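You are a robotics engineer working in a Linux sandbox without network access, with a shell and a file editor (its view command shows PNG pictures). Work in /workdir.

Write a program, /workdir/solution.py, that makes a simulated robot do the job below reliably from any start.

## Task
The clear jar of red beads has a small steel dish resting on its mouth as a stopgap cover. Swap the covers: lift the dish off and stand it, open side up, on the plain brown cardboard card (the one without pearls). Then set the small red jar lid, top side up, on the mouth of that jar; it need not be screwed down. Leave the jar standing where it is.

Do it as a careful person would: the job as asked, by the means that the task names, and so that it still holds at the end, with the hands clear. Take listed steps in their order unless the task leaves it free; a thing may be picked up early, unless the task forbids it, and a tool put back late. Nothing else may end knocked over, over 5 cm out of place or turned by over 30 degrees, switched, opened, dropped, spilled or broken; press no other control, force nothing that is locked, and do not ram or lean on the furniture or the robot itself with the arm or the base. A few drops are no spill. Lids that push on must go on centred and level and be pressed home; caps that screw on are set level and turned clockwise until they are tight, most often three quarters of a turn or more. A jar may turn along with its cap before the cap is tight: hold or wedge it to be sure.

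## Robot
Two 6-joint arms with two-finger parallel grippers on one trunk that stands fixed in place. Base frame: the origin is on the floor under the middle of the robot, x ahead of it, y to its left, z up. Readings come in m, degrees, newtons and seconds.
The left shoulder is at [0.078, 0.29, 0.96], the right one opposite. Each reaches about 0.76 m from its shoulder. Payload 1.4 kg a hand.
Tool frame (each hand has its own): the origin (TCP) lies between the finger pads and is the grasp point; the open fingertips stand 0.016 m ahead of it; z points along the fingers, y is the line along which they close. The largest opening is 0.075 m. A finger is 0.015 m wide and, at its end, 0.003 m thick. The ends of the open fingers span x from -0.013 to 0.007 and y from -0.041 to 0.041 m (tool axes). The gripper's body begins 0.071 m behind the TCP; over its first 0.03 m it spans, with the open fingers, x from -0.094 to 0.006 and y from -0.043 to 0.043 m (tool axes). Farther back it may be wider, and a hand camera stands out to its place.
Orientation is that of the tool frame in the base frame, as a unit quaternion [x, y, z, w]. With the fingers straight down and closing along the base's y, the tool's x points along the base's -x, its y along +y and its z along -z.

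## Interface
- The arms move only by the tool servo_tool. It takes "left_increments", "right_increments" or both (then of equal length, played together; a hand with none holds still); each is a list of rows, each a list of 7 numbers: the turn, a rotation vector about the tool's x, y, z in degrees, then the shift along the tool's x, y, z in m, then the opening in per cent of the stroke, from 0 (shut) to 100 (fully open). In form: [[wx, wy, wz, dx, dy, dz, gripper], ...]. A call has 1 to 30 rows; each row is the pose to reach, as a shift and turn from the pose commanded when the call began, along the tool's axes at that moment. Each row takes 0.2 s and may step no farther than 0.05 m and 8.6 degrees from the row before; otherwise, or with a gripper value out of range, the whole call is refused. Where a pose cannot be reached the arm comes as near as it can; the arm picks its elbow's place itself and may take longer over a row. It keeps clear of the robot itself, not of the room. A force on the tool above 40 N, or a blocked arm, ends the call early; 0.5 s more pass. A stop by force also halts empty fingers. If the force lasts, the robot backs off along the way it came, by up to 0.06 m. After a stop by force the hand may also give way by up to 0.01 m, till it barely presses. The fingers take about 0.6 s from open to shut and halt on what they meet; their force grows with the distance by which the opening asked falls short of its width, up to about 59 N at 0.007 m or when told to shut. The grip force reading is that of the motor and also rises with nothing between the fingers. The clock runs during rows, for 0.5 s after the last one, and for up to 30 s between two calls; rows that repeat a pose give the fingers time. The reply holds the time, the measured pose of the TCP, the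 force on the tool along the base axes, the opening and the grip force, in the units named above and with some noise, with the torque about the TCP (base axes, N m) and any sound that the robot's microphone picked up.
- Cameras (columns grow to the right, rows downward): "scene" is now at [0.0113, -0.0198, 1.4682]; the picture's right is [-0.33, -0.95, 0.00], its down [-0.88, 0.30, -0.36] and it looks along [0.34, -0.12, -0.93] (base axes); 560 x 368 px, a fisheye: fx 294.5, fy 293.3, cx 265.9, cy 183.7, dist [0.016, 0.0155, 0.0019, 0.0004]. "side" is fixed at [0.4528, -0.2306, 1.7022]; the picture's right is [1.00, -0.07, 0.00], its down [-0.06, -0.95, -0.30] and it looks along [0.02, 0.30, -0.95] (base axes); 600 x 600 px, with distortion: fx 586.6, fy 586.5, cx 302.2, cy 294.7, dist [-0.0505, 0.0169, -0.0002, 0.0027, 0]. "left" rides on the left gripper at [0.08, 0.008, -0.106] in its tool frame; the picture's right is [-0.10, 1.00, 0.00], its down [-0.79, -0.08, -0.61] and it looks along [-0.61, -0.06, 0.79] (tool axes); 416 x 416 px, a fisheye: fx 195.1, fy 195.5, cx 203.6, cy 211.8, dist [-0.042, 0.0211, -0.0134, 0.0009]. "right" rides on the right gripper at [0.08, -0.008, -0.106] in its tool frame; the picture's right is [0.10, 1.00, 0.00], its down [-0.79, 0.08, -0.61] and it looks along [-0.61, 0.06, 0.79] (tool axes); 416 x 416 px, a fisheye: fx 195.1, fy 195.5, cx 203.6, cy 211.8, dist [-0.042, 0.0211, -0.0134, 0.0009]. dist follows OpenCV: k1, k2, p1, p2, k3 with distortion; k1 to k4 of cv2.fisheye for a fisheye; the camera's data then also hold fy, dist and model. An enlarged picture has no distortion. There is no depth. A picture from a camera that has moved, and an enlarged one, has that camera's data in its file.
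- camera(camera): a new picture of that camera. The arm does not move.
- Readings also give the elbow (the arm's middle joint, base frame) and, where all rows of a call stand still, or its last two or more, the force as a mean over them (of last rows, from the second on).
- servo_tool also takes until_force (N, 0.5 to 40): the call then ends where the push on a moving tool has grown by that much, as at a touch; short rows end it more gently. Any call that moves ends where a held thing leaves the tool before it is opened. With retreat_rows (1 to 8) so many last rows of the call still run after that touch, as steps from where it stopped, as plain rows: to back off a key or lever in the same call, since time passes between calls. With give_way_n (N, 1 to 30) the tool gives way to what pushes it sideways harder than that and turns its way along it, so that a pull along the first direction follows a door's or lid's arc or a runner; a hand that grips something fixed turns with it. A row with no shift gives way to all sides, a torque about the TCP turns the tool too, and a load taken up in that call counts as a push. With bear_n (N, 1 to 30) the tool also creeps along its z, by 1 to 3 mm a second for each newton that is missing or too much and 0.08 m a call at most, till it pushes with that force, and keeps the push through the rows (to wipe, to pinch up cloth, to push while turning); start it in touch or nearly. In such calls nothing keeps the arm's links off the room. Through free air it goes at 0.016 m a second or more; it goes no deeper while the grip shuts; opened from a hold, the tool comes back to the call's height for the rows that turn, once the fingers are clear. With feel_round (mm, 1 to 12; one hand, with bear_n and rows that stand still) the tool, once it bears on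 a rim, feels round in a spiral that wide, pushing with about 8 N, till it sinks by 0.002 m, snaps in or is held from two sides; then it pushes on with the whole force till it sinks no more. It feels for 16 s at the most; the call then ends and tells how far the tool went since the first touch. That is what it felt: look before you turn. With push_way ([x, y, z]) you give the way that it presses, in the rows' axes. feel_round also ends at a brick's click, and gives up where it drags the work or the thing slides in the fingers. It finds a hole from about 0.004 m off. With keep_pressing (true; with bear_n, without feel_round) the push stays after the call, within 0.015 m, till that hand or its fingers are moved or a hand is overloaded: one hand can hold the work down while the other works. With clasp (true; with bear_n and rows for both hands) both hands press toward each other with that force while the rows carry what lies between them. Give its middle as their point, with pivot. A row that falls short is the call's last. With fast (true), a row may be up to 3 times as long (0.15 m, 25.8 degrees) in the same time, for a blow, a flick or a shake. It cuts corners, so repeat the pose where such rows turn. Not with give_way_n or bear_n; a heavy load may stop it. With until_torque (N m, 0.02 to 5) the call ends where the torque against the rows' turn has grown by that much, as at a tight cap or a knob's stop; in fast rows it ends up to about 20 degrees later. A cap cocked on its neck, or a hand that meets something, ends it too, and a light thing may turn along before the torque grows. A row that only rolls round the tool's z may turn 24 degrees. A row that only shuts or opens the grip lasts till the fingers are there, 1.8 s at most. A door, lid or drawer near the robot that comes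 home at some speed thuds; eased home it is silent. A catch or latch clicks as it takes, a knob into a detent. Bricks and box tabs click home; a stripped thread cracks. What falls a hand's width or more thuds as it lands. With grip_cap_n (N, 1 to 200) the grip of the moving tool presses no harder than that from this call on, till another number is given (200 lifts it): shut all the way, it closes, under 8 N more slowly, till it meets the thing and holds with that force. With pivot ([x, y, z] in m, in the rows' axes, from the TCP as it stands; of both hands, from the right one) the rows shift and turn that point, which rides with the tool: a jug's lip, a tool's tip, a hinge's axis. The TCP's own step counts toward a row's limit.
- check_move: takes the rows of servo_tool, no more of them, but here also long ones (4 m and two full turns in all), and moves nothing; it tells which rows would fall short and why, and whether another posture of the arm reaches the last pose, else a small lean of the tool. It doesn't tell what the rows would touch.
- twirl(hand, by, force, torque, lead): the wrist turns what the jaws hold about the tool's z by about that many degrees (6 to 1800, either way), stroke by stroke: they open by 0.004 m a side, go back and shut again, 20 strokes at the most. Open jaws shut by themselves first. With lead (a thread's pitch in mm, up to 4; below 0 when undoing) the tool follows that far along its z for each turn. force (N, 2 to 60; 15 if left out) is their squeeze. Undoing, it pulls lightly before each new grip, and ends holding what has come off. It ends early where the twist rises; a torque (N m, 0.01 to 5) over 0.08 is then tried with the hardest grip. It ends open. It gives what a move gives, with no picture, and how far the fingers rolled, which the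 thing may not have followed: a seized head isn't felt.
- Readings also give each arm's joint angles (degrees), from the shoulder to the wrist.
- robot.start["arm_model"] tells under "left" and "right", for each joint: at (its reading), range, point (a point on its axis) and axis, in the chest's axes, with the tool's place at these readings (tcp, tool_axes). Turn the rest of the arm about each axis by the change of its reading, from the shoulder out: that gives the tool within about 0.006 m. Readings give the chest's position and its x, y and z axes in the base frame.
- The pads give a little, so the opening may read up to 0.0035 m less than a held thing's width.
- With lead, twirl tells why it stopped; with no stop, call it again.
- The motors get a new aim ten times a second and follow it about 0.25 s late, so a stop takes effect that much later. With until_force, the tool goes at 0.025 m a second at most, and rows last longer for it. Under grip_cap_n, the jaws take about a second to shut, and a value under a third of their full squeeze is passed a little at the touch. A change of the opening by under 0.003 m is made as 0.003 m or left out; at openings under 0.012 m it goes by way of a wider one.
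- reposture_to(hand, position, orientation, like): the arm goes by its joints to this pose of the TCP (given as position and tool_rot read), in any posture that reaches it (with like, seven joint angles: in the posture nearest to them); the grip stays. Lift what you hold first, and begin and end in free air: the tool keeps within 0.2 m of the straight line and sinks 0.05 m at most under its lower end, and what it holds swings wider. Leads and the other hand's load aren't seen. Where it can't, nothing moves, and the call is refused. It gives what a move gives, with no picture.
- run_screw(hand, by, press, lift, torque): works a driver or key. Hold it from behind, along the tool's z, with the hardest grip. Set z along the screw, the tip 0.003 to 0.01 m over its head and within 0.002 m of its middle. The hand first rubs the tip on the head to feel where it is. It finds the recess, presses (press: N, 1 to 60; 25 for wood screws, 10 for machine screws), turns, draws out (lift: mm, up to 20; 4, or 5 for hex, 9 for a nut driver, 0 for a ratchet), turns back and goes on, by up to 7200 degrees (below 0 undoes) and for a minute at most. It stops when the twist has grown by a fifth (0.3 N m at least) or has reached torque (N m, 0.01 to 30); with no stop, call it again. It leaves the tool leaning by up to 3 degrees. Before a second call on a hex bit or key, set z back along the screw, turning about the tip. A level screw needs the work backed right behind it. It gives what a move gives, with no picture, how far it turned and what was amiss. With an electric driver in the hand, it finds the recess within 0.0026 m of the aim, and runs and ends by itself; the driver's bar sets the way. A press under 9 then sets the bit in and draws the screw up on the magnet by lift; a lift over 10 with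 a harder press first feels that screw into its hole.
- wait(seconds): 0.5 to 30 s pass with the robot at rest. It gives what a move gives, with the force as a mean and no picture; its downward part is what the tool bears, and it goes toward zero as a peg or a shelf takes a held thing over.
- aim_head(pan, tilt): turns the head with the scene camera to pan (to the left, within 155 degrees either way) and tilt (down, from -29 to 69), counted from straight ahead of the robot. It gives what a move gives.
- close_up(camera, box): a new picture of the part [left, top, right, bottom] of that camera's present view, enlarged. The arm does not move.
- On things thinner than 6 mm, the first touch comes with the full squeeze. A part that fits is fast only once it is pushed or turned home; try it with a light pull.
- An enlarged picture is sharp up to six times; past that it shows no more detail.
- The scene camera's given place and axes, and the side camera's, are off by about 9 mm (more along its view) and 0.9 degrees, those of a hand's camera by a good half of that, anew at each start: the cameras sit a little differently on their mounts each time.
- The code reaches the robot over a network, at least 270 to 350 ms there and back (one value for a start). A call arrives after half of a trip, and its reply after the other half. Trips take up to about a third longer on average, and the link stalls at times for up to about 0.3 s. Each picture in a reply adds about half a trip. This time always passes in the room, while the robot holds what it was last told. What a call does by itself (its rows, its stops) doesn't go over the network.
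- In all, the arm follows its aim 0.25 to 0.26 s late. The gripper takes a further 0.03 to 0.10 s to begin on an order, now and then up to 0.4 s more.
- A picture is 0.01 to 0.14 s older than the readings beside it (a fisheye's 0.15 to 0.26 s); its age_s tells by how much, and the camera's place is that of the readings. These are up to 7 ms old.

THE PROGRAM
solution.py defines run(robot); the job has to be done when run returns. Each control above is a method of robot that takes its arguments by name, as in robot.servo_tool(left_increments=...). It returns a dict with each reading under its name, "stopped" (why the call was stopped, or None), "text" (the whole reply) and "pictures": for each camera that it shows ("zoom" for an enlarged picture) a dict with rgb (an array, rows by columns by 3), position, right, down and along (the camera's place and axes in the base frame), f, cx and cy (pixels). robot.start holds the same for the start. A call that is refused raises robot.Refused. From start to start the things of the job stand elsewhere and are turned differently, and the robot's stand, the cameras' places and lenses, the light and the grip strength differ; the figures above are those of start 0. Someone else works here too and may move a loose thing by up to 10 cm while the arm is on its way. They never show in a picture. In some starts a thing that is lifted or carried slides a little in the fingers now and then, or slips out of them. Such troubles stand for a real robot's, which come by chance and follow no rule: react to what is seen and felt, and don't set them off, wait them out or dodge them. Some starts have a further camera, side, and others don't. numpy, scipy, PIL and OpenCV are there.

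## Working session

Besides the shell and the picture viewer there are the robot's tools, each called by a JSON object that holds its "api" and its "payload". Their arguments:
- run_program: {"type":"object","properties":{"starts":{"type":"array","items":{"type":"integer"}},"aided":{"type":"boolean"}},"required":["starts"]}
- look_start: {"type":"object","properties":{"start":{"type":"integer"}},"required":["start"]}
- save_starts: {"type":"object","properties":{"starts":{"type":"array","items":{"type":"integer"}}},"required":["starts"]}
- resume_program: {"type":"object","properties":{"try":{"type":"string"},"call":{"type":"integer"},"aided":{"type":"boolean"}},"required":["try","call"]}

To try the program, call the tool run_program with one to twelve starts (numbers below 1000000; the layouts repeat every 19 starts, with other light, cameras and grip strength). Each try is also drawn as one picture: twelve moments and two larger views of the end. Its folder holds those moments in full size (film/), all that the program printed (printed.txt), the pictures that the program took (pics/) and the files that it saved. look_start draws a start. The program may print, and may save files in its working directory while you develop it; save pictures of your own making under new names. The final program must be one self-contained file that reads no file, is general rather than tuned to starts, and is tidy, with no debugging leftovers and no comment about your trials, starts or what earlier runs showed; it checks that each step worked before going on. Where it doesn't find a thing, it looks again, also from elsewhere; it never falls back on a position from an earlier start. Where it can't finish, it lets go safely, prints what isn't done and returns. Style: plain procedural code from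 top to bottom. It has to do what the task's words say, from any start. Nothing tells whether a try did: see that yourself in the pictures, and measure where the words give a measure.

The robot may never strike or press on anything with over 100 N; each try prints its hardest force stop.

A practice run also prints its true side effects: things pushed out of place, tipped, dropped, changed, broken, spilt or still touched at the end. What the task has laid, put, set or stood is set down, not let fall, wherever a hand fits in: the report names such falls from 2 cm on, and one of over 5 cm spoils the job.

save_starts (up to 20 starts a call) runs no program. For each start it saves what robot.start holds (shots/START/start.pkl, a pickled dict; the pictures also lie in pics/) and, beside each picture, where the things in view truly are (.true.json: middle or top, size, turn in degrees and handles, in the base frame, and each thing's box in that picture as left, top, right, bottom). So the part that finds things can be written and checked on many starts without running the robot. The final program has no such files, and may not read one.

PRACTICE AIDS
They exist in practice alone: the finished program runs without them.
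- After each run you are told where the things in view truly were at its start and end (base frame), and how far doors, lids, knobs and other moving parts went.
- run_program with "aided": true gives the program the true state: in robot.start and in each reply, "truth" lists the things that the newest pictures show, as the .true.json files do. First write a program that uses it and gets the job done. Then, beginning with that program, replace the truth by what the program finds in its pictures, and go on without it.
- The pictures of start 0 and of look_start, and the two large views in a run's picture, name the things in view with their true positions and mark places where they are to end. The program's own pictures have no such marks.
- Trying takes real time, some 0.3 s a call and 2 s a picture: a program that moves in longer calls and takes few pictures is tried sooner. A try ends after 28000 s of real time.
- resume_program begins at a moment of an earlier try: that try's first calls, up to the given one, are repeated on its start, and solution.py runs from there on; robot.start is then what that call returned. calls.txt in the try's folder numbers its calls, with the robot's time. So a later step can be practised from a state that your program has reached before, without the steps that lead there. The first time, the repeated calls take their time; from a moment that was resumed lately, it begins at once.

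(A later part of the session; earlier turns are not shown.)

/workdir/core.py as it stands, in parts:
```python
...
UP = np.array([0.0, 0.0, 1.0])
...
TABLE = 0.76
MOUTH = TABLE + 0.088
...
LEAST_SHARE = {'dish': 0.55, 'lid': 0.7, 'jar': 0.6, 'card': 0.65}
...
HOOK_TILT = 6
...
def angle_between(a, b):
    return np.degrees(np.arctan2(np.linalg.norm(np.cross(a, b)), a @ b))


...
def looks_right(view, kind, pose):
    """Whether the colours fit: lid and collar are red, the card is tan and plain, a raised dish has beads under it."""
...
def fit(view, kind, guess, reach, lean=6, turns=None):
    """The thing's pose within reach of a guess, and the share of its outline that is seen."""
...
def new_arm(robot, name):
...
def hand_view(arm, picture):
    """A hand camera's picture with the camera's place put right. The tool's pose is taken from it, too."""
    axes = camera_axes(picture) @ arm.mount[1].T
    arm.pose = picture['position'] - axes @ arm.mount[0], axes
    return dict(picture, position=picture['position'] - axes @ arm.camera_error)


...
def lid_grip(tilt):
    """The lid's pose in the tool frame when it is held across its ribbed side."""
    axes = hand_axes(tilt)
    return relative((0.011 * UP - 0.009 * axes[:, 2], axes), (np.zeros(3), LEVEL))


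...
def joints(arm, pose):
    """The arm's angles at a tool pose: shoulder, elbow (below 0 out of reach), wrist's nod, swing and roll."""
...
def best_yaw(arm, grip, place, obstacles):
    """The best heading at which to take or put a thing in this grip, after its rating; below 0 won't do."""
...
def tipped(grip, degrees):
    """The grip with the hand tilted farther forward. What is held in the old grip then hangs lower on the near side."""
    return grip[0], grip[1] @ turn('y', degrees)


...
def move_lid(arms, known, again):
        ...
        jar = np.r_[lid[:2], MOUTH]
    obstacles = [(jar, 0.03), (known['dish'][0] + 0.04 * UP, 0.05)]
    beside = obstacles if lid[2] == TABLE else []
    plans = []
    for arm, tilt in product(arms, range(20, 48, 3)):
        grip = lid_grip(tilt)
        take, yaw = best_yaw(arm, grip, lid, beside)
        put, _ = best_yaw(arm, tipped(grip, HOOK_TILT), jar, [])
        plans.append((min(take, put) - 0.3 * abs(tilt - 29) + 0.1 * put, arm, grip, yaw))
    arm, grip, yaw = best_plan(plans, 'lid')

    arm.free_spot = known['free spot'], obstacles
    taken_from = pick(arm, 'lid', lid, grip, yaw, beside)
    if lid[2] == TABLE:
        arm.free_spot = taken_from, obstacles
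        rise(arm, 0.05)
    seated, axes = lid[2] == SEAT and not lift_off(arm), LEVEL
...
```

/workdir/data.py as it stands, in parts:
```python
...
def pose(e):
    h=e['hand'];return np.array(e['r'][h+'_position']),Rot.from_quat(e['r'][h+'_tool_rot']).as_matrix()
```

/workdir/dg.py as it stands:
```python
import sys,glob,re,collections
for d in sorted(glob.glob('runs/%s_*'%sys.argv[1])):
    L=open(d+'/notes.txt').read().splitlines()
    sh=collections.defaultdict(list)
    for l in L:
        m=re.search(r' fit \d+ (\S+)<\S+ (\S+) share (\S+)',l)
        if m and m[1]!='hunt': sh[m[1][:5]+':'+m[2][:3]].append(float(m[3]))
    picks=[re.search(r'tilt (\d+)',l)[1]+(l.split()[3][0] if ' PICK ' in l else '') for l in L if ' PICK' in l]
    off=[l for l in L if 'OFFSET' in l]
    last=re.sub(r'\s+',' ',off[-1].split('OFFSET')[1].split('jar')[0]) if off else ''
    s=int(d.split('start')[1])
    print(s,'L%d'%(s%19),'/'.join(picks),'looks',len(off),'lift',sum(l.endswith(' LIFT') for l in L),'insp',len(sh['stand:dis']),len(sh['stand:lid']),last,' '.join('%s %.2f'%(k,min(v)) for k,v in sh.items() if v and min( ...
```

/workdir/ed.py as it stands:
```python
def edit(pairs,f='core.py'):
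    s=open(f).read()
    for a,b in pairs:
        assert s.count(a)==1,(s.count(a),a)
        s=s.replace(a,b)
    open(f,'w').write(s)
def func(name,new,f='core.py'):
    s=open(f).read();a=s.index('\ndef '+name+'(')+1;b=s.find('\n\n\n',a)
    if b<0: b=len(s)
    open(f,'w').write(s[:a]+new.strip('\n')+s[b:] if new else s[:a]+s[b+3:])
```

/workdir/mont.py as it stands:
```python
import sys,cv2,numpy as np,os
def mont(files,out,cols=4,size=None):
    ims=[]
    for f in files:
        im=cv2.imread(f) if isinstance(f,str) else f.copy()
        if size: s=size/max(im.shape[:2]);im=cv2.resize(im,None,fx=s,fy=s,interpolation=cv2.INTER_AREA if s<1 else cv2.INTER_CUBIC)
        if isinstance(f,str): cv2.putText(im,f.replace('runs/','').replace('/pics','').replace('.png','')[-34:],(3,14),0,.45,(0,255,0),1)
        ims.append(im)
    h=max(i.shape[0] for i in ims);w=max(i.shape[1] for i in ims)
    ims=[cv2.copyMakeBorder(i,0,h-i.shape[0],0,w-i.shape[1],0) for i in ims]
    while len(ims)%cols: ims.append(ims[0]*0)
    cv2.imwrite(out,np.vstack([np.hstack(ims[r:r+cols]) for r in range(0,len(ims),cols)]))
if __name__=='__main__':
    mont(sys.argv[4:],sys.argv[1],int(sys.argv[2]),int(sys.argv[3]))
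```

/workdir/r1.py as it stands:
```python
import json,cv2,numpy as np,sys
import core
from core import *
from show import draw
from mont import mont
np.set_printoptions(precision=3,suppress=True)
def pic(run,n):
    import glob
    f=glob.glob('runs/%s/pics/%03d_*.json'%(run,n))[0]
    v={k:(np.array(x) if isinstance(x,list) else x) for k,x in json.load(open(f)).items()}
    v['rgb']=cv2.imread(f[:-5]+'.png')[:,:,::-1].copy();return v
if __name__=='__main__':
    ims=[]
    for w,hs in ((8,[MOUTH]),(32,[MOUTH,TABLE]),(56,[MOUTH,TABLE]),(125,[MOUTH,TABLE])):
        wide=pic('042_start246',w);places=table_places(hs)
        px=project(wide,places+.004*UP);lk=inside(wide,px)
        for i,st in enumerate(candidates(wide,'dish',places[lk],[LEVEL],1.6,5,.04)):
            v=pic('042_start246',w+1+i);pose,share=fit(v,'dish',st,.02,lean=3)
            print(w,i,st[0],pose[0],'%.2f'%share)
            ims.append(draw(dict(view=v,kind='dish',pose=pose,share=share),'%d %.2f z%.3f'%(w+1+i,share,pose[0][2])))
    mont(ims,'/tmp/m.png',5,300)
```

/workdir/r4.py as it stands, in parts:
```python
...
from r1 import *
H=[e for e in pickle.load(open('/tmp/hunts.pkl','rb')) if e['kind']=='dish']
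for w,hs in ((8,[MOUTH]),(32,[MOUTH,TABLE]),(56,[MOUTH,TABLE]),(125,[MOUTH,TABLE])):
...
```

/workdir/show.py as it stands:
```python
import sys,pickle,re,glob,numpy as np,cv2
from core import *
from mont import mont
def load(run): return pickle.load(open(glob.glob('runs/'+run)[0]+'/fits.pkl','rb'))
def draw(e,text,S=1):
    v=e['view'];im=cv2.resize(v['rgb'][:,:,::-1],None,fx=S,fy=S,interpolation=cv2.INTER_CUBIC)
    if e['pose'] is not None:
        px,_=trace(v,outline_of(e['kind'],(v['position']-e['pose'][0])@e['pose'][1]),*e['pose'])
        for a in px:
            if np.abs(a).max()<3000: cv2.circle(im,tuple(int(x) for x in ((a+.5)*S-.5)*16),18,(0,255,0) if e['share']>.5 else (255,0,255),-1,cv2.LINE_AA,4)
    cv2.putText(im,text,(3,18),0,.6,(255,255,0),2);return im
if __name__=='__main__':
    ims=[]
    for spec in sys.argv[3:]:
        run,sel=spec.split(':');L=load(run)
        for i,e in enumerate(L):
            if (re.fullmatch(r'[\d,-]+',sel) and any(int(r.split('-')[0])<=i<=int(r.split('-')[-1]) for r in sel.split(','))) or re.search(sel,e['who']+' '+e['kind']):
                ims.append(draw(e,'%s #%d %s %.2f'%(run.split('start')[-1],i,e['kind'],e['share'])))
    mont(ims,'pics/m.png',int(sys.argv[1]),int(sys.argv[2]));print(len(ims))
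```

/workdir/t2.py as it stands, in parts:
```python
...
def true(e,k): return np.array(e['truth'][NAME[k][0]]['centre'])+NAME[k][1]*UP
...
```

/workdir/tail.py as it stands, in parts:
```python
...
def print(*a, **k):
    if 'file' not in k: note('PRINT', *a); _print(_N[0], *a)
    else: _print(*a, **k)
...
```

View /tmp/m.png

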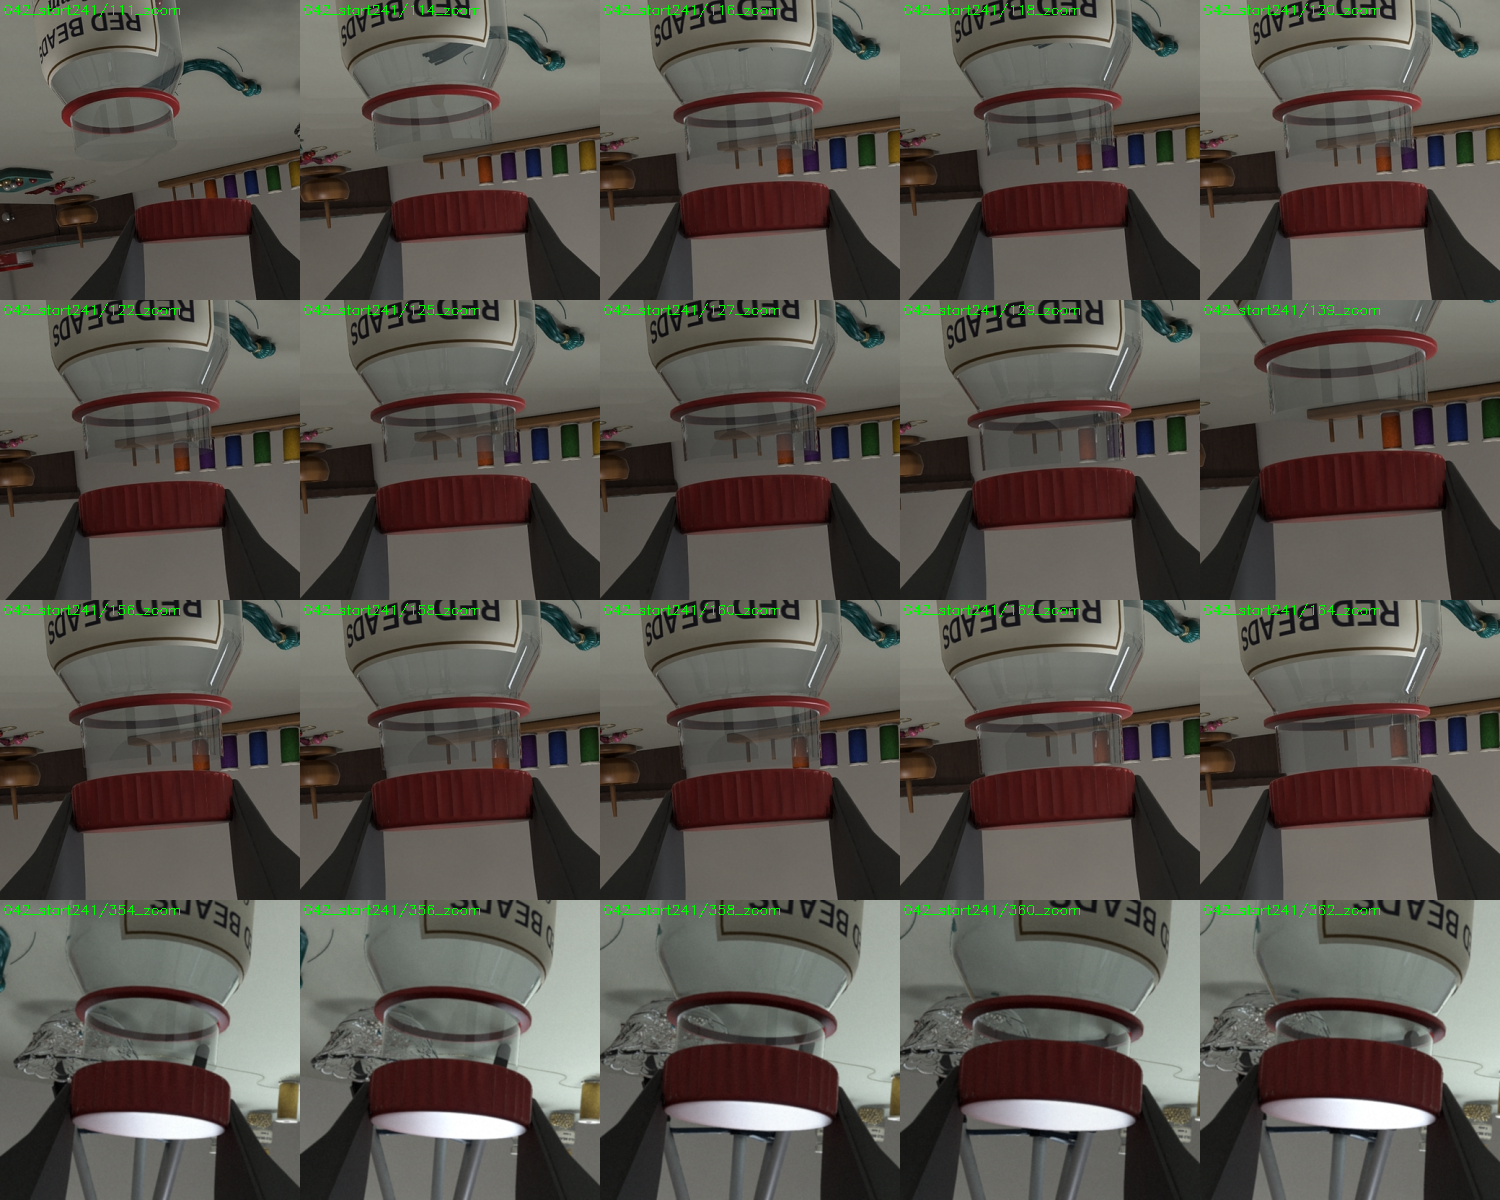

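```bash
cd /workdir && python dg.py 044; grep -h "hunt<survey\|PICK" runs/044_start2*/notes.txt | cut -c1-170; for r in 030 031 034; do python dg.py $r | cut -c1-110; done
```

```text
241 L13 47l/48/47l/52 looks 11 lift 0 insp 1 1  [ 0.1 0. -4.5] lid tilt [-5.1 0.1]  sight:dis 0.71 check:dis 0.67 jar_u:jar 0.64
246 L18 33l/33/41l/41 looks 10 lift 0 insp 1 1  [-1.3 0.1 -4.3] lid tilt [-5.2 -0.2]  
8 fit 3 hunt<survey dish share 0.78 at [669.7  47.1 843.9] moved [ 5.7 -0.9 -4.1] tilt [-0.7 -0.9]
8 fit 4 hunt<survey dish share 0.78 at [671.6  47.2 842.3] moved [-11.5  -2.1  13.3] tilt [-0.9 -0.8]
8 fit 5 hunt<survey dish share 0.51 at [646.9  46.1 863.3] moved [ 1.9 -0.6 -3.7] tilt [0.7 0.1]
9 fit 6 hunt<survey dish share 0.46 at [ 780.9 -288.2  855.8] moved [12.9 -0.2  7.8] tilt [-0.1  1.2]
9 fit 7 hunt<survey dish share 0.38 at [ 791.6 -299.2  827.8] moved [ 1.4 -2.4 -1.2] tilt [ 0.3 -0.4]
9 fit 8 hunt<survey dish share 0.47 at [ 743.3 -288.   858.9] moved [-2.5 -8.7 -8.1] tilt [0.2 0.5]
10 fit 9 hunt<survey dish share 0.57 at [800.  108.3 854.1] moved [4.  0.3 6.1] tilt [-1.6  1.5]
10 fit 10 hunt<survey dish share 0.52 at [826.8 121.1 828.1] moved [ 7.8 10.  -0.9] tilt [-0.8 -0.9]
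10 fit 11 hunt<survey dish share 0.50 at [774.4 111.6 877.5] moved [ 1.4  6.7 10.5] tilt [-0.4  0.8]
11 fit 12 hunt<survey dish share 0.32 at [ 208.4 -147.6  852.9] moved [ 0.4 -3.6  4.9] tilt [0.3 0.6]
11 fit 13 hunt<survey dish share 0.33 at [ 207.3 -154.1  821.1] moved [-6.1 -5.6 -7.9] tilt [-0.4 -0.2]
11 fit 14 hunt<survey dish share 0.36 at [ 207.6 -145.   854.8] moved [  5.   -5.5 -12.2] tilt [-0.2 -0.3]
12 fit 15 hunt<survey dish share 0.30 at [217.3 101.3 828.4] moved [  5.3   5.3 -19.6] tilt [0.1 0. ]
12 fit 16 hunt<survey dish share 0.34 at [225.6 100.8 830.8] moved [8.2 2.  1.8] tilt [-0.1  0.3]
12 fit 17 hunt<survey dish share 0.33 at [204.1  97.3 882.6] moved [-2.4  4.  15.6] tilt [-0.3 -0.1]
16 fit 19 hunt<survey card share 1.00 at [530.  165.4 766.8] moved [-6.  -2.6  6.8] tilt [-1.1 -1.5]
16 fit 20 hunt<survey card share 1.00 at [530.3 165.5 766.3] moved [-20.9  -7.4  28. ] tilt [-1.2 -1.5]
16 fit 21 hunt<survey card share 1.00 at [529.6 165.3 767.3] moved [  8.8   2.2 -14.3] tilt [-1.  -1.6]
16 PICK dish left [665.6  46.8 848. ] yaw -53 tilt 47 grip [25.1 34.9 33.1] ease 32
30 PICKED [29.4 35.9 32.3] tilt 48
64 fit 41 hunt<survey lid share 1.00 at [ 611.5 -130.6  756.4] moved [ 3.5 -2.6 -3.6] tilt [-0.4 -0.9]
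64 fit 42 hunt<survey lid share 1.00 at [ 612.2 -130.8  755.6] moved [-13.1   1.2  17.2] tilt [-0.6 -0.8]
64 fit 43 hunt<survey lid share 1.00 at [ 610.7 -130.4  757.4] moved [ 20.1  -6.4 -24.2] tilt [-0.2 -0.9]
68 fit 45 hunt<survey jar share 0.98 at [666.2  47.2 848. ] moved [-1.8 -0.8 -0. ] tilt [ 0. -1.]
68 fit 46 hunt<survey jar share 0.98 at [669.3  47.4 844.7] moved [-17.9  -2.   15.7] tilt [-0.3 -1.1]
68 fit 47 hunt<survey jar share 0.97 at [663.7  47.1 850.6] moved [ 14.8   0.4 -16.4] tilt [ 0.4 -1. ]
68 PICK lid left [ 608.7 -130.   760. ] yaw -38 tilt 47 grip [ 8.   0.  16.5] ease -16
88 PICKED [ 8.4 -0.7 15.8] tilt 52
8 fit 3 hunt<survey dish share 0.58 at [565.9 167.1 832. ] moved [ 13.9   3.1 -16. ] tilt [-0.6  0.1]
8 fit 4 hunt<survey dish share 0.84 at [577.9 170.9 814.4] moved [ 10.3   2.1 -14.6] tilt [1.2 0.2]
8 fit 5 hunt<survey dish share 0.44 at [549.3 163.5 852.6] moved [ 13.    4.3 -14.4] tilt [-0.5 -1. ]
9 fit 6 hunt<survey dish share 0.61 at [579.3 280.2 856.4] moved [11.3 -3.8  8.4] tilt [-1.3 -0.3]
9 fit 7 hunt<survey dish share 0.50 at [602.3 288.9 835. ] moved [18.2 -3.5  6. ] tilt [-1.4 -1.1]
9 fit 8 hunt<survey dish share 0.53 at [560.5 271.9 876.5] moved [ 8.7 -3.7  9.5] tilt [-0.3 -0.3]
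10 fit 9 hunt<survey dish share 0.40 at [836.    9.6 865.9] moved [ 4.   5.6 17.9] tilt [-0.8  0.2]
10 fit 10 hunt<survey dish share 0.43 at [852.6  -6.8 825. ] moved [ -3.4 -10.8  -4. ] tilt [-0.3  0.1]
10 fit 11 hunt<survey dish share 0.38 at [809.3  13.3 877.7] moved [ 1.4  9.3 10.7] tilt [-0.3 -1.8]
11 fit 12 hunt<survey dish share 0.37 at [849.6 405.8 849.6] moved [ 1.6 -2.2  1.6] tilt [0.3 0.4]
11 fit 13 hunt<survey dish share 0.35 at [861.5 433.4 829.8] moved [-11.1  13.3   0.8] tilt [0.5 0.7]
11 fit 14 hunt<survey dish share 0.32 at [828.3 395.4 864.8] moved [ 4.8 -0.5 -2.2] tilt [1.3 0.6]
12 fit 15 hunt<survey dish share 0.40 at [493.8 155.3 859.1] moved [ 5.8 -0.7 11.1] tilt [0.2 0. ]
12 fit 16 hunt<survey dish share 0.41 at [505.5 159.2 836.7] moved [ 3.7 -1.4  7.7] tilt [0.6 1. ]
12 fit 17 hunt<survey dish share 0.39 at [487.7 161.9 879.8] moved [13.4 10.4 12.8] tilt [-1.1 -0.2]
16 fit 19 hunt<survey card share 1.00 at [336.2 149.6 742.6] moved [  8.2   1.6 -17.4] tilt [1.3 0.3]
16 fit 20 hunt<survey card share 1.00 at [336.4 149.7 742.2] moved [-0.5 -2.7  3.8] tilt [1.2 0.3]
16 fit 21 hunt<survey card share 0.62 at [321.8 139.5 784.4] moved [ 2.7 -4.2  2.8] tilt [0.7 0.6]
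16 PICK dish left [550.3 162.5 848. ] yaw -16 tilt 33 grip [ 17.8 -34.9  38.8] ease 52
28 PICKED [ 20.5 -31.1  41.2] tilt 33
59 fit 38 hunt<survey lid share 0.97 at [622.   32.8 730.2] moved [ 22.    0.8 -29.8] tilt [1.5 0.6]
59 fit 39 hunt<survey lid share 0.97 at [622.7  32.8 729.3] moved [ 5.6 -0.1 -9. ] tilt [1.4 0.5]
59 fit 40 hunt<survey lid share 0.97 at [620.7  32.7 731.8] moved [ 37.8   1.5 -49.8] tilt [1.9 0.7]
63 fit 42 hunt<survey jar share 0.48 at [549.2  28.5 841.9] moved [ 1.2  0.5 -6.1] tilt [-1.2  0.7]
63 fit 43 hunt<survey jar share 0.61 at [563.6  29.6 823.1] moved [ 0.   0.9 -5.9] tilt [-3.1 -0.2]
63 fit 44 hunt<survey jar share 0.52 at [535.8  27.2 859.2] moved [ 3.3 -0.1 -7.8] tilt [0.2 0.3]
64 fit 45 hunt<survey jar share 0.97 at [574.9 170.  818.2] moved [ 22.9   6.  -29.8] tilt [1.9 0.6]
64 fit 46 hunt<survey jar share 0.97 at [575.9 170.3 816.9] moved [  8.2   1.5 -12.1] tilt [1.7 0.5]
64 fit 47 hunt<survey jar share 0.97 at [574.3 169.8 819. ] moved [ 38.   10.6 -48. ] tilt [2.  0.6]
64 PICK lid left [598.5  31.6 760. ] yaw -16 tilt 41 grip [ 7.2  0.  17.3] ease 45
80 PICKED [ 6.2  0.1 16.9] tilt 41
133 L0 42l/43/47r/48 looks 12 lift 0 insp 1 1  [-0.9 -0.1 -5.2] lid tilt [-4.7 0.3]  sight:dis 0.70 check:dis 
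152 L0 42l/41/47r/48 looks 11 lift 0 insp 1 1  [-2.1 -0. -4.5] lid tilt [-6.1 0.1]  sight:dis 0.68 check:dis 0
171 L0 47l/48/47r/48 looks 12 lift 0 insp 1 1  [-2.3 0. -4.5] lid tilt [-6.4 0.2]  jar_u:jar 0.67
190 L0 47l/47/47r/48 looks 11 lift 0 insp 1 1  [-2. -0.3 -4.8] lid tilt [-6. 0.6]  check:dis 0.70
209 L0 47l/47/47r/47 looks 11 lift 0 insp 1 1  [-1.4 -0.3 -4.8] lid tilt [-5.4 0.4]  check:dis 0.70 jar_u:jar 
228 L0 42l/42/47r/47 looks 11 lift 0 insp 1 1  [-0.5 0. -5. ] lid tilt [-5.2 0.2]  check:dis 0.66 jar_u:jar 0.
134 L1 42l/42/32r/33 looks 12 lift 0 insp 1 1  [ 1.7 0.1 -6.3] lid tilt [-5.1 0.2]  check:dis 0.67
136 L3 28l/28/29r/29 looks 10 lift 0 insp 1 1  [ 0.7 -0. -5.6] lid tilt [-4.8 0.1]  
137 L4 28l/29/29r/30 looks 11 lift 0 insp 1 1  [-0.5 0. -4.6] lid tilt [-5.5 -0.6]  
138 L5 37l/38/32r/32 looks 10 lift 0 insp 1 1  [ 1.3 0.1 -6.1] lid tilt [-4.9 0.5]  sight:dis 0.70
139 L6 42r/42/32r/32 looks 10 lift 0 insp 1 1  [-0.2 -0. -4.9] lid tilt [-5.2 0.1]  check:dis 0.71
140 L7 28r/29/29r/29 looks 12 lift 0 insp 1 1  [ 0.1 0.1 -4.8] lid tilt [-5.7 -0.1]  check:dis 0.65
142 L9 28l/29/41r/41 looks 12 lift 0 insp 1 1  [-1.3 0. -4.4] lid tilt [-5.7 -0.2]  
144 L11 28l/29/29r/29 looks 11 lift 0 insp 1 1  [ 0.5 0.1 -5.5] lid tilt [-4.7 -0.3]  check:dis 0.68
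145 L12 37l/38/20r/22 looks 10 lift 0 insp 1 1  [ 0.2 -0. -5.2] lid tilt [-4.6 0. ]  sight:dis 0.69 check:dis 
147 L14 28l/29/35r/36 looks 10 lift 0 insp 1 1  [ 0.1 -0. -5. ] lid tilt [-5.5 0.2]  
148 L15 28r/28/38r/38 looks 11 lift 0 insp 1 1  [ 0.2 0.1 -5.5] lid tilt [-5.4 0.3]  check:dis 0.69
149 L16 42l/42/44r/46 looks 9 lift 0 insp 1 1  [-1.8 -0.1 -4.6] lid tilt [-6.1 0.7]  sight:dis 0.71 check:dis Traceback (most recent call last):
  File "/workdir/dg.py", line 3, in <module>
    L=open(d+'/notes.txt').read().splitlines()
      ~~~~^^^^^^^^^^^^^^^^
FileNotFoundError: [Errno 2] No such file or directory: 'runs/034_start229/notes.txt'
```

```bash
cd /workdir && cat > r8.py <<'E'
from r1 import *
import core
class R:
    start=None
import pickle
R.start=pickle.load(open('shots/241/start.pkl','rb'))
np.set_printoptions(precision=1,suppress=True)
for n in (102,110,111,114,116,118,120,122,125,127,129,139,156,158,160,162,164,336,345,354,362):
    v=pic('042_start241',n);arm=new_arm(R,'left' if n<300 else 'right');hand_view(arm,v)
    print(n,arm.pose[0]*1000,'tilt %.1f'%angle_between(arm.pose[1][:,2],-UP),'yaw %.0f'%np.degrees(np.arctan2(*arm.pose[1][1::-1,2])),'cam',v['position']*1000,np.array(joints(arm,arm.pose)))
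arms=[new_arm(R,'left'),new_arm(R,'right')]
for dz in ((0,0),(.01,0),(0,.015),(-.01,.015),(0,-.015)):
  lid=np.array([.6,-.149,TABLE])+[*dz,0];jar=np.array([.654,.031,MOUTH])+[*dz,0];dish=np.array([.52,.148,TABLE])+[*dz,0]
  obstacles=[(jar,.03),(dish+.04*UP,.05)]
  for arm in arms:
    s=''
    for tilt in range(20,48,3):
        grip=lid_grip(tilt);take,yaw=best_yaw(arm,grip,lid,obstacles);put,_=best_yaw(arm,tipped(grip,HOOK_TILT),jar,[])
        s+=' %d:%.0f/%.0f=%.0f'%(tilt,take,put,min(take, put) - 0.3 * abs(tilt - 29) + 0.1 * put)
    print(dz,arm.name[0],s)
E
python r8.py
```

```text
102 [ 590.7 -151.2  790.5] tilt 55.9 yaw -42 cam [493.  -62.5 783.9] [77.  26.3 20.8 -1.6  4.5]
110 [654.7  52.7 901.4] tilt 58.2 yaw -23 cam [537.2 112.  889.9] [49.3 56.  16.5 -0.7  0.1]
111 [654.7  52.7 901.4] tilt 58.2 yaw -23 cam [537.2 112.  889.9] [49.3 56.  16.5 -0.7  0.2]
114 [645.4  36.  893. ] tilt 60.9 yaw -25 cam [527.8  93.4 875. ] [48.4 61.8  8.9 -0.7  3.9]
116 [640.9  30.8 886.7] tilt 61.4 yaw -25 cam [523.   87.1 867.4] [48.3 63.9  6.3 -0.3  5.1]
118 [642.   30.6 887.2] tilt 61.9 yaw -25 cam [524.2  86.9 866.9] [48.4 64.1  5.7 -0.4  5.1]
120 [641.5  31.1 886.3] tilt 61.7 yaw -25 cam [523.7  87.4 866.4] [48.4 64.2  5.8 -0.4  5.1]
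122 [641.4  30.7 886. ] tilt 61.8 yaw -25 cam [523.6  87.  865.9] [48.4 64.2  5.6 -0.4  5.1]
125 [640.7  31.4 882.9] tilt 61.8 yaw -25 cam [522.9  87.7 862.7] [48.5 64.9  4.8 -0.4  5.1]
127 [641.1  31.4 882.7] tilt 62.0 yaw -25 cam [523.3  87.6 862.1] [48.5 65.1  4.4 -0.4  5.1]
129 [641.6  31.2 878.2] tilt 62.0 yaw -25 cam [523.8  87.4 857.7] [49.1 65.1  3.9 -0.4  5.1]
139 [639.2  32.4 888.8] tilt 60.4 yaw -25 cam [521.   88.9 871.8] [47.9 63.3  8.4 -0.4  5.1]
156 [643.8  32.3 880. ] tilt 60.7 yaw -27 cam [527.6  92.6 862.5] [49.7 62.4  7.3 -2.7  3.9]
158 [644.   32.5 878.9] tilt 60.6 yaw -27 cam [527.7  92.8 861.6] [49.8 62.4  7.3 -2.7  3.9]
160 [644.5  32.4 878.9] tilt 60.9 yaw -27 cam [528.3  92.6 860.9] [49.9 62.5  6.8 -2.7  3.9]
162 [644.7  32.5 876.9] tilt 61.4 yaw -27 cam [528.6  92.6 857.8] [49.9 63.3  5.5 -2.7  3.9]
164 [645.6  31.3 877.3] tilt 62.1 yaw -27 cam [529.8  91.4 856.5] [50.  63.7  4.2 -2.7  3.9]
336 [ 595.6 -146.6  782.7] tilt 48.8 yaw 19 cam [ 471.8 -194.2  791.2] [47.5 83.1  0.6  3.2  0.2]
345 [636.8  26.2 907.8] tilt 53.5 yaw 32 cam [526.2 -47.5 905.4] [58.2 34.8 33.5  2.3  0.5]
354 [645.9  27.7 878.5] tilt 54.4 yaw 32 cam [535.7 -46.5 874. ] [61.5 35.8 28.3  2.8  0.1]
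362 [649.6  29.9 868. ] tilt 54.5 yaw 32 cam [539.4 -44.3 863.4] [63.6 34.2 27.8  2.8  0.2]
(0, 0) l  20:-79/-51=-87 23:-72/-44=-78 26:-65/-37=-69 29:-58/-31=-61 32:-51/-25=-54 35:-44/-19=-48 38:-38/-13=-42 41:-32/12=-34 44:-26/23=-28 47:-21/31=-23
(0, 0) r  20:4/-64=-74 23:18/-57=-65 26:28/-51=-56 29:36/-44=-48 32:40/-37=-42 35:40/-31=-36 38:40/-25=-30 41:40/-19=-25 44:40/-13=-19 47:40/9=5
(0.01, 0) l  20:-83/-55=-92 23:-76/-48=-83 26:-69/-42=-74 29:-62/-35=-65 32:-55/-29=-59 35:-48/-23=-52 38:-42/-17=-46 41:-36/-1=-39 44:-30/15=-33 47:-24/25=-27
(0.01, 0) r  20:-14/-69=-78 23:9/-62=-70 26:22/-55=-61 29:31/-48=-53 32:38/-41=-46 35:40/-35=-40 38:40/-29=-34 41:40/-23=-29 44:40/-17=-23 47:40/-8=-14
(0, 0.015) l  20:-74/-48=-81 23:-67/-41=-73 26:-60/-35=-64 29:-53/-28=-56 32:-46/-22=-49 35:-40/-16=-43 38:-33/2=-36 41:-27/17=-29 44:-22/27=-24 47:-16/34=-18
(0, 0.015) r  20:-6/-68=-78 23:15/-61=-69 26:25/-54=-60 29:34/-47=-52 32:40/-41=-46 35:40/-34=-40 38:40/-28=-34 41:40/-22=-28 44:40/-17=-23 47:40/-3=-9
(-0.01, 0.015) l  20:-70/-43=-77 23:-63/-37=-68 26:-56/-30=-60 29:-49/-24=-51 32:-42/-18=-45 35:-36/-12=-39 38:-30/13=-31 41:-24/24=-25 44:-18/32=-20 47:-13/39=-14
(-0.01, 0.015) r  20:11/-64=-73 23:23/-57=-64 26:31/-50=-56 29:39/-43=-48 32:40/-37=-41 35:40/-30=-35 38:40/-24=-30 41:40/-19=-24 44:40/-13=-19 47:40/10=6
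(0, -0.015) l  20:-84/-54=-93 23:-77/-47=-83 26:-70/-40=-75 29:-63/-34=-66 32:-56/-27=-59 35:-49/-21=-53 38:-43/-15=-47 41:-37/4=-40 44:-31/18=-33 47:-25/27=-28
(0, -0.015) r  20:9/-61=-70 23:21/-54=-61 26:30/-47=-53 29:38/-40=-44 32:40/-34=-38 35:40/-28=-32 38:40/-22=-27 41:40/-16=-21 44:40/1=-3 47:40/16=12
```

```bash
cd /workdir && for d in runs/0[234]*; do s=${d##*start}; if [ $((s%19)) = 13 ] && [ -f $d/notes.txt ]; then echo "$d: $(grep -h 'PICK lid' $d/notes.txt | sed 's/grip.*ease/ease/' | tr -s ' ' | tr '\n' ';') looks $(grep -c OFFSET $d/notes.txt) lifts $(grep -c 'LIFT$' $d/notes.txt) $(grep PICKED $d/notes.txt | awk '{print $NF}' | tr '\n' ' ') $(tail -1 $d/printed.txt | cut -c1-30)"; fi; done; echo; for d in runs/03[01]*; do echo "$d $(grep -h 'PICK lid' $d/notes.txt | sed 's/grip.*ease/ease/' | tr -s ' ' | tr '\n' ';') $(grep -A400 'PICK lid' $d/notes.txt | grep -B1 'OFFSET' | grep -c xx) $(grep -A400 'PICK lid' $d/notes.txt | grep 'move steer' | tail -1 | awk '{print "elb",$NF}')"; done; grep -A200 "PICK lid" runs/044_start241/notes.txt | grep "OFFSET\|jar_under_lid<.* jar" | cut -c1-150
```

```text
runs/021_start127: 62 PICK lid right [ 580.8 -155.2 760. ] yaw 16 tilt 47 ease 77; looks 58 lifts 0 31.8] 15.3]  217 Done: the dish stands on t
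runs/027_start146: 64 PICK lid left [ 608.7 -131.6 760. ] yaw -38 tilt 47 ease -17;98 PICK lid right [ 608.7 -131.6 760. ] yaw 17 tilt 47 ease 66; looks 10 lifts 0 30.8] 15.3]  145 Done: the dish stands on t
runs/027_start165: 65 PICK lid right [ 612.7 -145.9 760. ] yaw 16 tilt 47 ease 66;155 PICK lid left [600.4 -4.2 760. ] yaw 1 tilt 47 ease 37;360 PICK lid left [674.8 34.9 841.5] yaw -23 tilt 47 ease 10;458 PICK lid left [674.8 34.1 841.5] yaw -23 tilt 47 ease 10;611 PICK lid left [618. 3.7 760. ] yaw 2 tilt 47 ease 31; looks 156 lifts 13 34.2] 14.2] 16.4] 17.4] 17.1] 15.9]  678 Not done: the dish is on t
runs/028_start165: 63 PICK lid right [ 612.9 -145.9 760. ] yaw 16 tilt 47 ease 66; looks 10 lifts 0 33.9] 16.4]  110 Done: the dish stands on t
runs/028_start184: 73 PICK lid right [ 620.3 -154.7 760. ] yaw 15 tilt 47 ease 64; looks 10 lifts 0 30.1] 14.7]  120 Done: the dish stands on t
runs/028_start203: 61 PICK lid right [ 586.2 -137.4 760. ] yaw 17 tilt 47 ease 74; looks 10 lifts 0 34.9] 15.6]  108 Done: the dish stands on t
runs/032_start13: 68 PICK lid right [ 583.4 -143.9 760. ] yaw 17 tilt 47 ease 75; looks 21 lifts 1 47 47  147 Done: the dish stands on t
runs/044_start241: 68 PICK lid left [ 608.7 -130. 760. ] yaw -38 tilt 47 ease -16; looks 11 lifts 0 48 52  122 Done: the dish stands on t

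runs/030_start133 67 PICK lid right [ 677.1 -180.8 760. ] yaw 11 tilt 47 ease 44; 0 elb 63
runs/030_start152 65 PICK lid right [ 722.1 -155.9 760. ] yaw 12 tilt 47 ease 11; 0 elb 64
runs/030_start171 65 PICK lid right [ 694.6 -179.1 760. ] yaw 11 tilt 47 ease 35; 0 elb 67
runs/030_start190 65 PICK lid right [ 702.8 -167.5 760. ] yaw 12 tilt 47 ease 28; 0 elb 63
runs/030_start209 62 PICK lid right [ 708.3 -158.8 760. ] yaw 12 tilt 47 ease 23; 0 elb 62
runs/030_start228 65 PICK lid right [ 695.1 -151.6 760. ] yaw 13 tilt 47 ease 31; 0 elb 64
runs/031_start134 65 PICK lid right [ 615.3 -192.3 760. ] yaw 11 tilt 32 ease 45; 0 elb 80
runs/031_start136 64 PICK lid right [ 530.8 -115.4 760. ] yaw 21 tilt 29 ease 64; 0 elb 65
runs/031_start137 61 PICK lid right [ 564.6 -137.6 760. ] yaw 18 tilt 29 ease 55; 0 elb 88
runs/031_start138 77 PICK lid right [ 587.8 -204.3 760. ] yaw 10 tilt 32 ease 57; 0 elb 61
runs/031_start139 61 PICK lid right [544.4 -22.5 760. ] yaw 30 tilt 32 ease 48; 0 elb 79
runs/031_start140 66 PICK lid right [ 532.7 -201.6 760. ] yaw 52 tilt 29 ease 65; 0 elb 82
runs/031_start142 61 PICK lid right [610.7 -51.3 760. ] yaw 24 tilt 41 ease 44; 0 elb 70
runs/031_start144 65 PICK lid right [ 552.9 -127.7 760. ] yaw 19 tilt 29 ease 58; 0 elb 85
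runs/031_start145 70 PICK lid right [550.1 -63.8 760. ] yaw 36 tilt 20 ease 28; 0 elb 76
runs/031_start147 66 PICK lid right [558.3 -7.7 760. ] yaw 30 tilt 35 ease 45; 0 elb 74
runs/031_start148 65 PICK lid right [ 643.7 -205.7 760. ] yaw 9 tilt 38 ease 45; 0 elb 87
runs/031_start149 61 PICK lid right [648.9 -9.7 760. ] yaw 16 tilt 44 ease 18; 0 elb 71
94 fit 60 jar_under_lid<jar_under_lid jar share 0.98 at [656.   25.8 862.7] moved [-0.2  0.1  0.1] tilt [-0.8  4.4]
94 OFFSET [ 1.  21.4 24.1] lid tilt [-2.3 -3.5] jar [-0.8  4.4] grip [ 7.   0.2 16.7]
96 fit 62 jar_under_lid<jar_under_lid jar share 0.91 at [653.9  23.4 862.5] moved [-2.  -2.4 -0.2] tilt [-0.8  4.7]
96 OFFSET [-1.1  6.  15.8] lid tilt [-5.6 -0.7] jar [-0.8  4.7] grip [ 7.3  0.  16.2]
98 fit 64 jar_under_lid<jar_under_lid jar share 0.84 at [653.6  23.3 861.8] moved [-0.4 -0.1 -0.6] tilt [-0.8  4.8]
98 OFFSET [-0.7  1.9 13.6] lid tilt [-6.7 -0.1] jar [-0.8  4.8] grip [ 6.9  0.1 16.6]
100 fit 66 jar_under_lid<jar_under_lid jar share 0.87 at [653.5  23.3 861.9] moved [-0.  -0.1  0.1] tilt [-0.8  4.7]
100 OFFSET [-2.1  1.  11.3] lid tilt [-6.2  0. ] jar [-0.8  4.7] grip [ 6.7  0.2 17. ]
102 fit 68 jar_under_lid<jar_under_lid jar share 0.86 at [654.2  22.9 862. ] moved [ 0.6 -0.4  0.1] tilt [-0.9  4.8]
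102 OFFSET [-2.2  0.7 11.5] lid tilt [-6.3  0.1] jar [-0.9  4.8] grip [ 6.7  0.2 17. ]
104 fit 70 jar_under_lid<jar_under_lid jar share 0.84 at [653.5  23.2 861.1] moved [-0.7  0.3 -0.9] tilt [-0.8  4.7]
104 OFFSET [ 0.3  0.3 13.9] lid tilt [-7.   0.1] jar [-0.8  4.7] grip [ 6.7  0.2 17. ]
106 fit 72 jar_under_lid<jar_under_lid jar share 0.84 at [653.3  23.5 861. ] moved [-0.2  0.4 -0.1] tilt [-0.7  4.7]
106 OFFSET [-0.7  0.  13.3] lid tilt [-6.8  0.1] jar [-0.7  4.7] grip [ 7.2  0.  16.2]
108 fit 74 jar_under_lid<jar_under_lid jar share 0.75 at [655.1  23.  860.6] moved [ 1.8 -0.5 -0.4] tilt [-0.8  4.9]
108 OFFSET [-4.6  0.3  4.4] lid tilt [-5.6 -0.2] jar [-0.8  4.9] grip [ 6.7  0.2 16.9]
110 fit 76 jar_under_lid<jar_under_lid jar share 0.68 at [654.   24.  860.8] moved [-1.2  0.9  0.2] tilt [-1.   4.7]
110 OFFSET [-1.9 -0.1  3. ] lid tilt [-5.4  0. ] jar [-1.   4.7] grip [ 6.8  0.2 17. ]
112 fit 78 jar_under_lid<jar_under_lid jar share 0.64 at [654.5  24.7 860.7] moved [ 0.5  0.7 -0.1] tilt [-1.3  4.6]
112 OFFSET [-3.  -0.4 -1.8] lid tilt [-4.9  0.1] jar [-1.3  4.6] grip [ 6.7  0.2 16.9]
114 fit 80 jar_under_lid<jar_under_lid jar share 0.66 at [655.2  24.6 860.9] moved [ 0.8 -0.2  0.2] tilt [-1.3  4.7]
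114 OFFSET [ 0.1  0.  -4.5] lid tilt [-5.1  0.1] jar [-1.3  4.7] grip [ 5.8  0.4 18.4]
```

```bash
cd /workdir && cat > r9.py <<'E'
from r1 import *
import pickle,glob,collections
class R: start=pickle.load(open('shots/241/start.pkl','rb'))
arms=[new_arm(R,'left'),new_arm(R,'right')]
rng=np.random.default_rng(0)
for s in range(19):
    T={}
    for f in glob.glob('shots/%d/pics/*.true.json'%s):
        d=json.load(open(f))
        for t in (d if isinstance(d,list) else d['things']): T[t['name']]=np.array(t['centre'])
    if not all(k in T for k in('jar lid','red bead jar','plain winding card')): print(s,'missing');continue
    A=collections.Counter();B=collections.Counter()
    for k in range(6):
        e=np.r_[rng.normal(0,.014,2),0]
        lid=np.r_[T['jar lid'][:2],TABLE]+e;jar=np.r_[T['red bead jar'][:2],MOUTH]+e;dish=np.r_[T['plain winding card'][:2],TABLE]+e
        ob=[(jar,.03),(dish+.04*UP,.05)];P=[]
        for arm in arms:
            for tilt in range(20,48,3):
                g=lid_grip(tilt);take,_=best_yaw(arm,g,lid,ob);put,_=best_yaw(arm,tipped(g,HOOK_TILT),jar,[])
                P.append((take,put,tilt,arm.name[0]))
        a=max(P,key=lambda p:min(p[:2])-.3*abs(p[2]-29)+.1*p[1]);b=max(P,key=lambda p:min(p[:2])-.3*abs(p[2]-29)+.1*(p[0]+p[1]))
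        A['%d%s'%a[2:]]+=1;B['%d%s'%b[2:]]+=1
    print(s,dict(A),dict(B) if A!=B else 'same', np.round(b[:2]))
E
python r9.py
```

```text
0 {'47r': 6} same [27. 40.]
1 {'29r': 2, '32r': 3, '35r': 1} same [40. 40.]
2 {'29r': 6} same [40. 40.]
3 {'29r': 2, '35r': 2, '32r': 1, '38r': 1} same [40. 40.]
4 {'32r': 1, '29r': 5} same [40. 40.]
5 {'32r': 2, '38r': 1, '35r': 2, '41r': 1} same [40. 39.]
6 {'38r': 1, '41r': 2, '35r': 3} same [40. 40.]
7 {'32r': 3, '35r': 3} same [34. 40.]
8 {'47r': 5, '44r': 1} same [40. 40.]
9 {'32r': 1, '38r': 3, '44r': 2} same [40. 40.]
10 {'47l': 1, '47r': 5} same [33. 32.]
11 {'29r': 6} same [40. 40.]
12 {'20r': 6} same [10. 40.]
13 {'47r': 6} same [40. 18.]
14 {'44r': 1, '41r': 3, '38r': 1, '32r': 1} same [39. 40.]
15 {'35r': 4, '38r': 1, '29r': 1} same [40. 40.]
16 {'44r': 1, '47r': 4, '38r': 1} same [15. 40.]
17 {'41r': 4, '38r': 2} same [40. 40.]
18 {'47l': 3, '38l': 1, '41l': 2} same [36. 40.]
```

```bash
cd /workdir && python - <<'E'
from ed import *
edit([("0.3 * abs(tilt - 29) + 0.1 * put, arm","0.3 * abs(tilt - 29) + 0.1 * (take + put), arm")])
E
cat > r10.py <<'E'
import pickle,sys,time
from r1 import *
H=[e for e in pickle.load(open('/tmp/hunts.pkl','rb')) if e['kind']!='dish']
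out=[]
for e in H:
    v,g,k=e['view'],e['guess'],e['kind']
    res=[fit(v,k,(g[0]+d*(g[0]-v['position']),g[1]),.02,lean=3) for d in (0,.03,-.03)]
    res=[(p,s*(s>.5 and looks_right(v,k,p))) for p,s in res]
    p,s=max(res,key=lambda r:r[1])
    if s>LEAST_SHARE[k] and (s<.8 or res[0][1]<=LEAST_SHARE[k]):
        e=dict(e,pose=p,share=s);im=draw(e,'');im=cv2.resize(im,(187,187),interpolation=cv2.INTER_AREA)
        cv2.putText(im,'%s %s %.2f>%.2f'%(e['run'].split('start')[1],k,res[0][1],s),(1,12),0,.45,(0,255,255),1);out.append((k,s,im))
out.sort(key=lambda o:o[:2]);print(len(H),len(out))
mont([o[2] for o in out[:48]],'/tmp/m.png',8)
E
time python r10.py
```

```text
708 38
real	3m59.674s
user	3m18.172s
sys	0m40.311s
```

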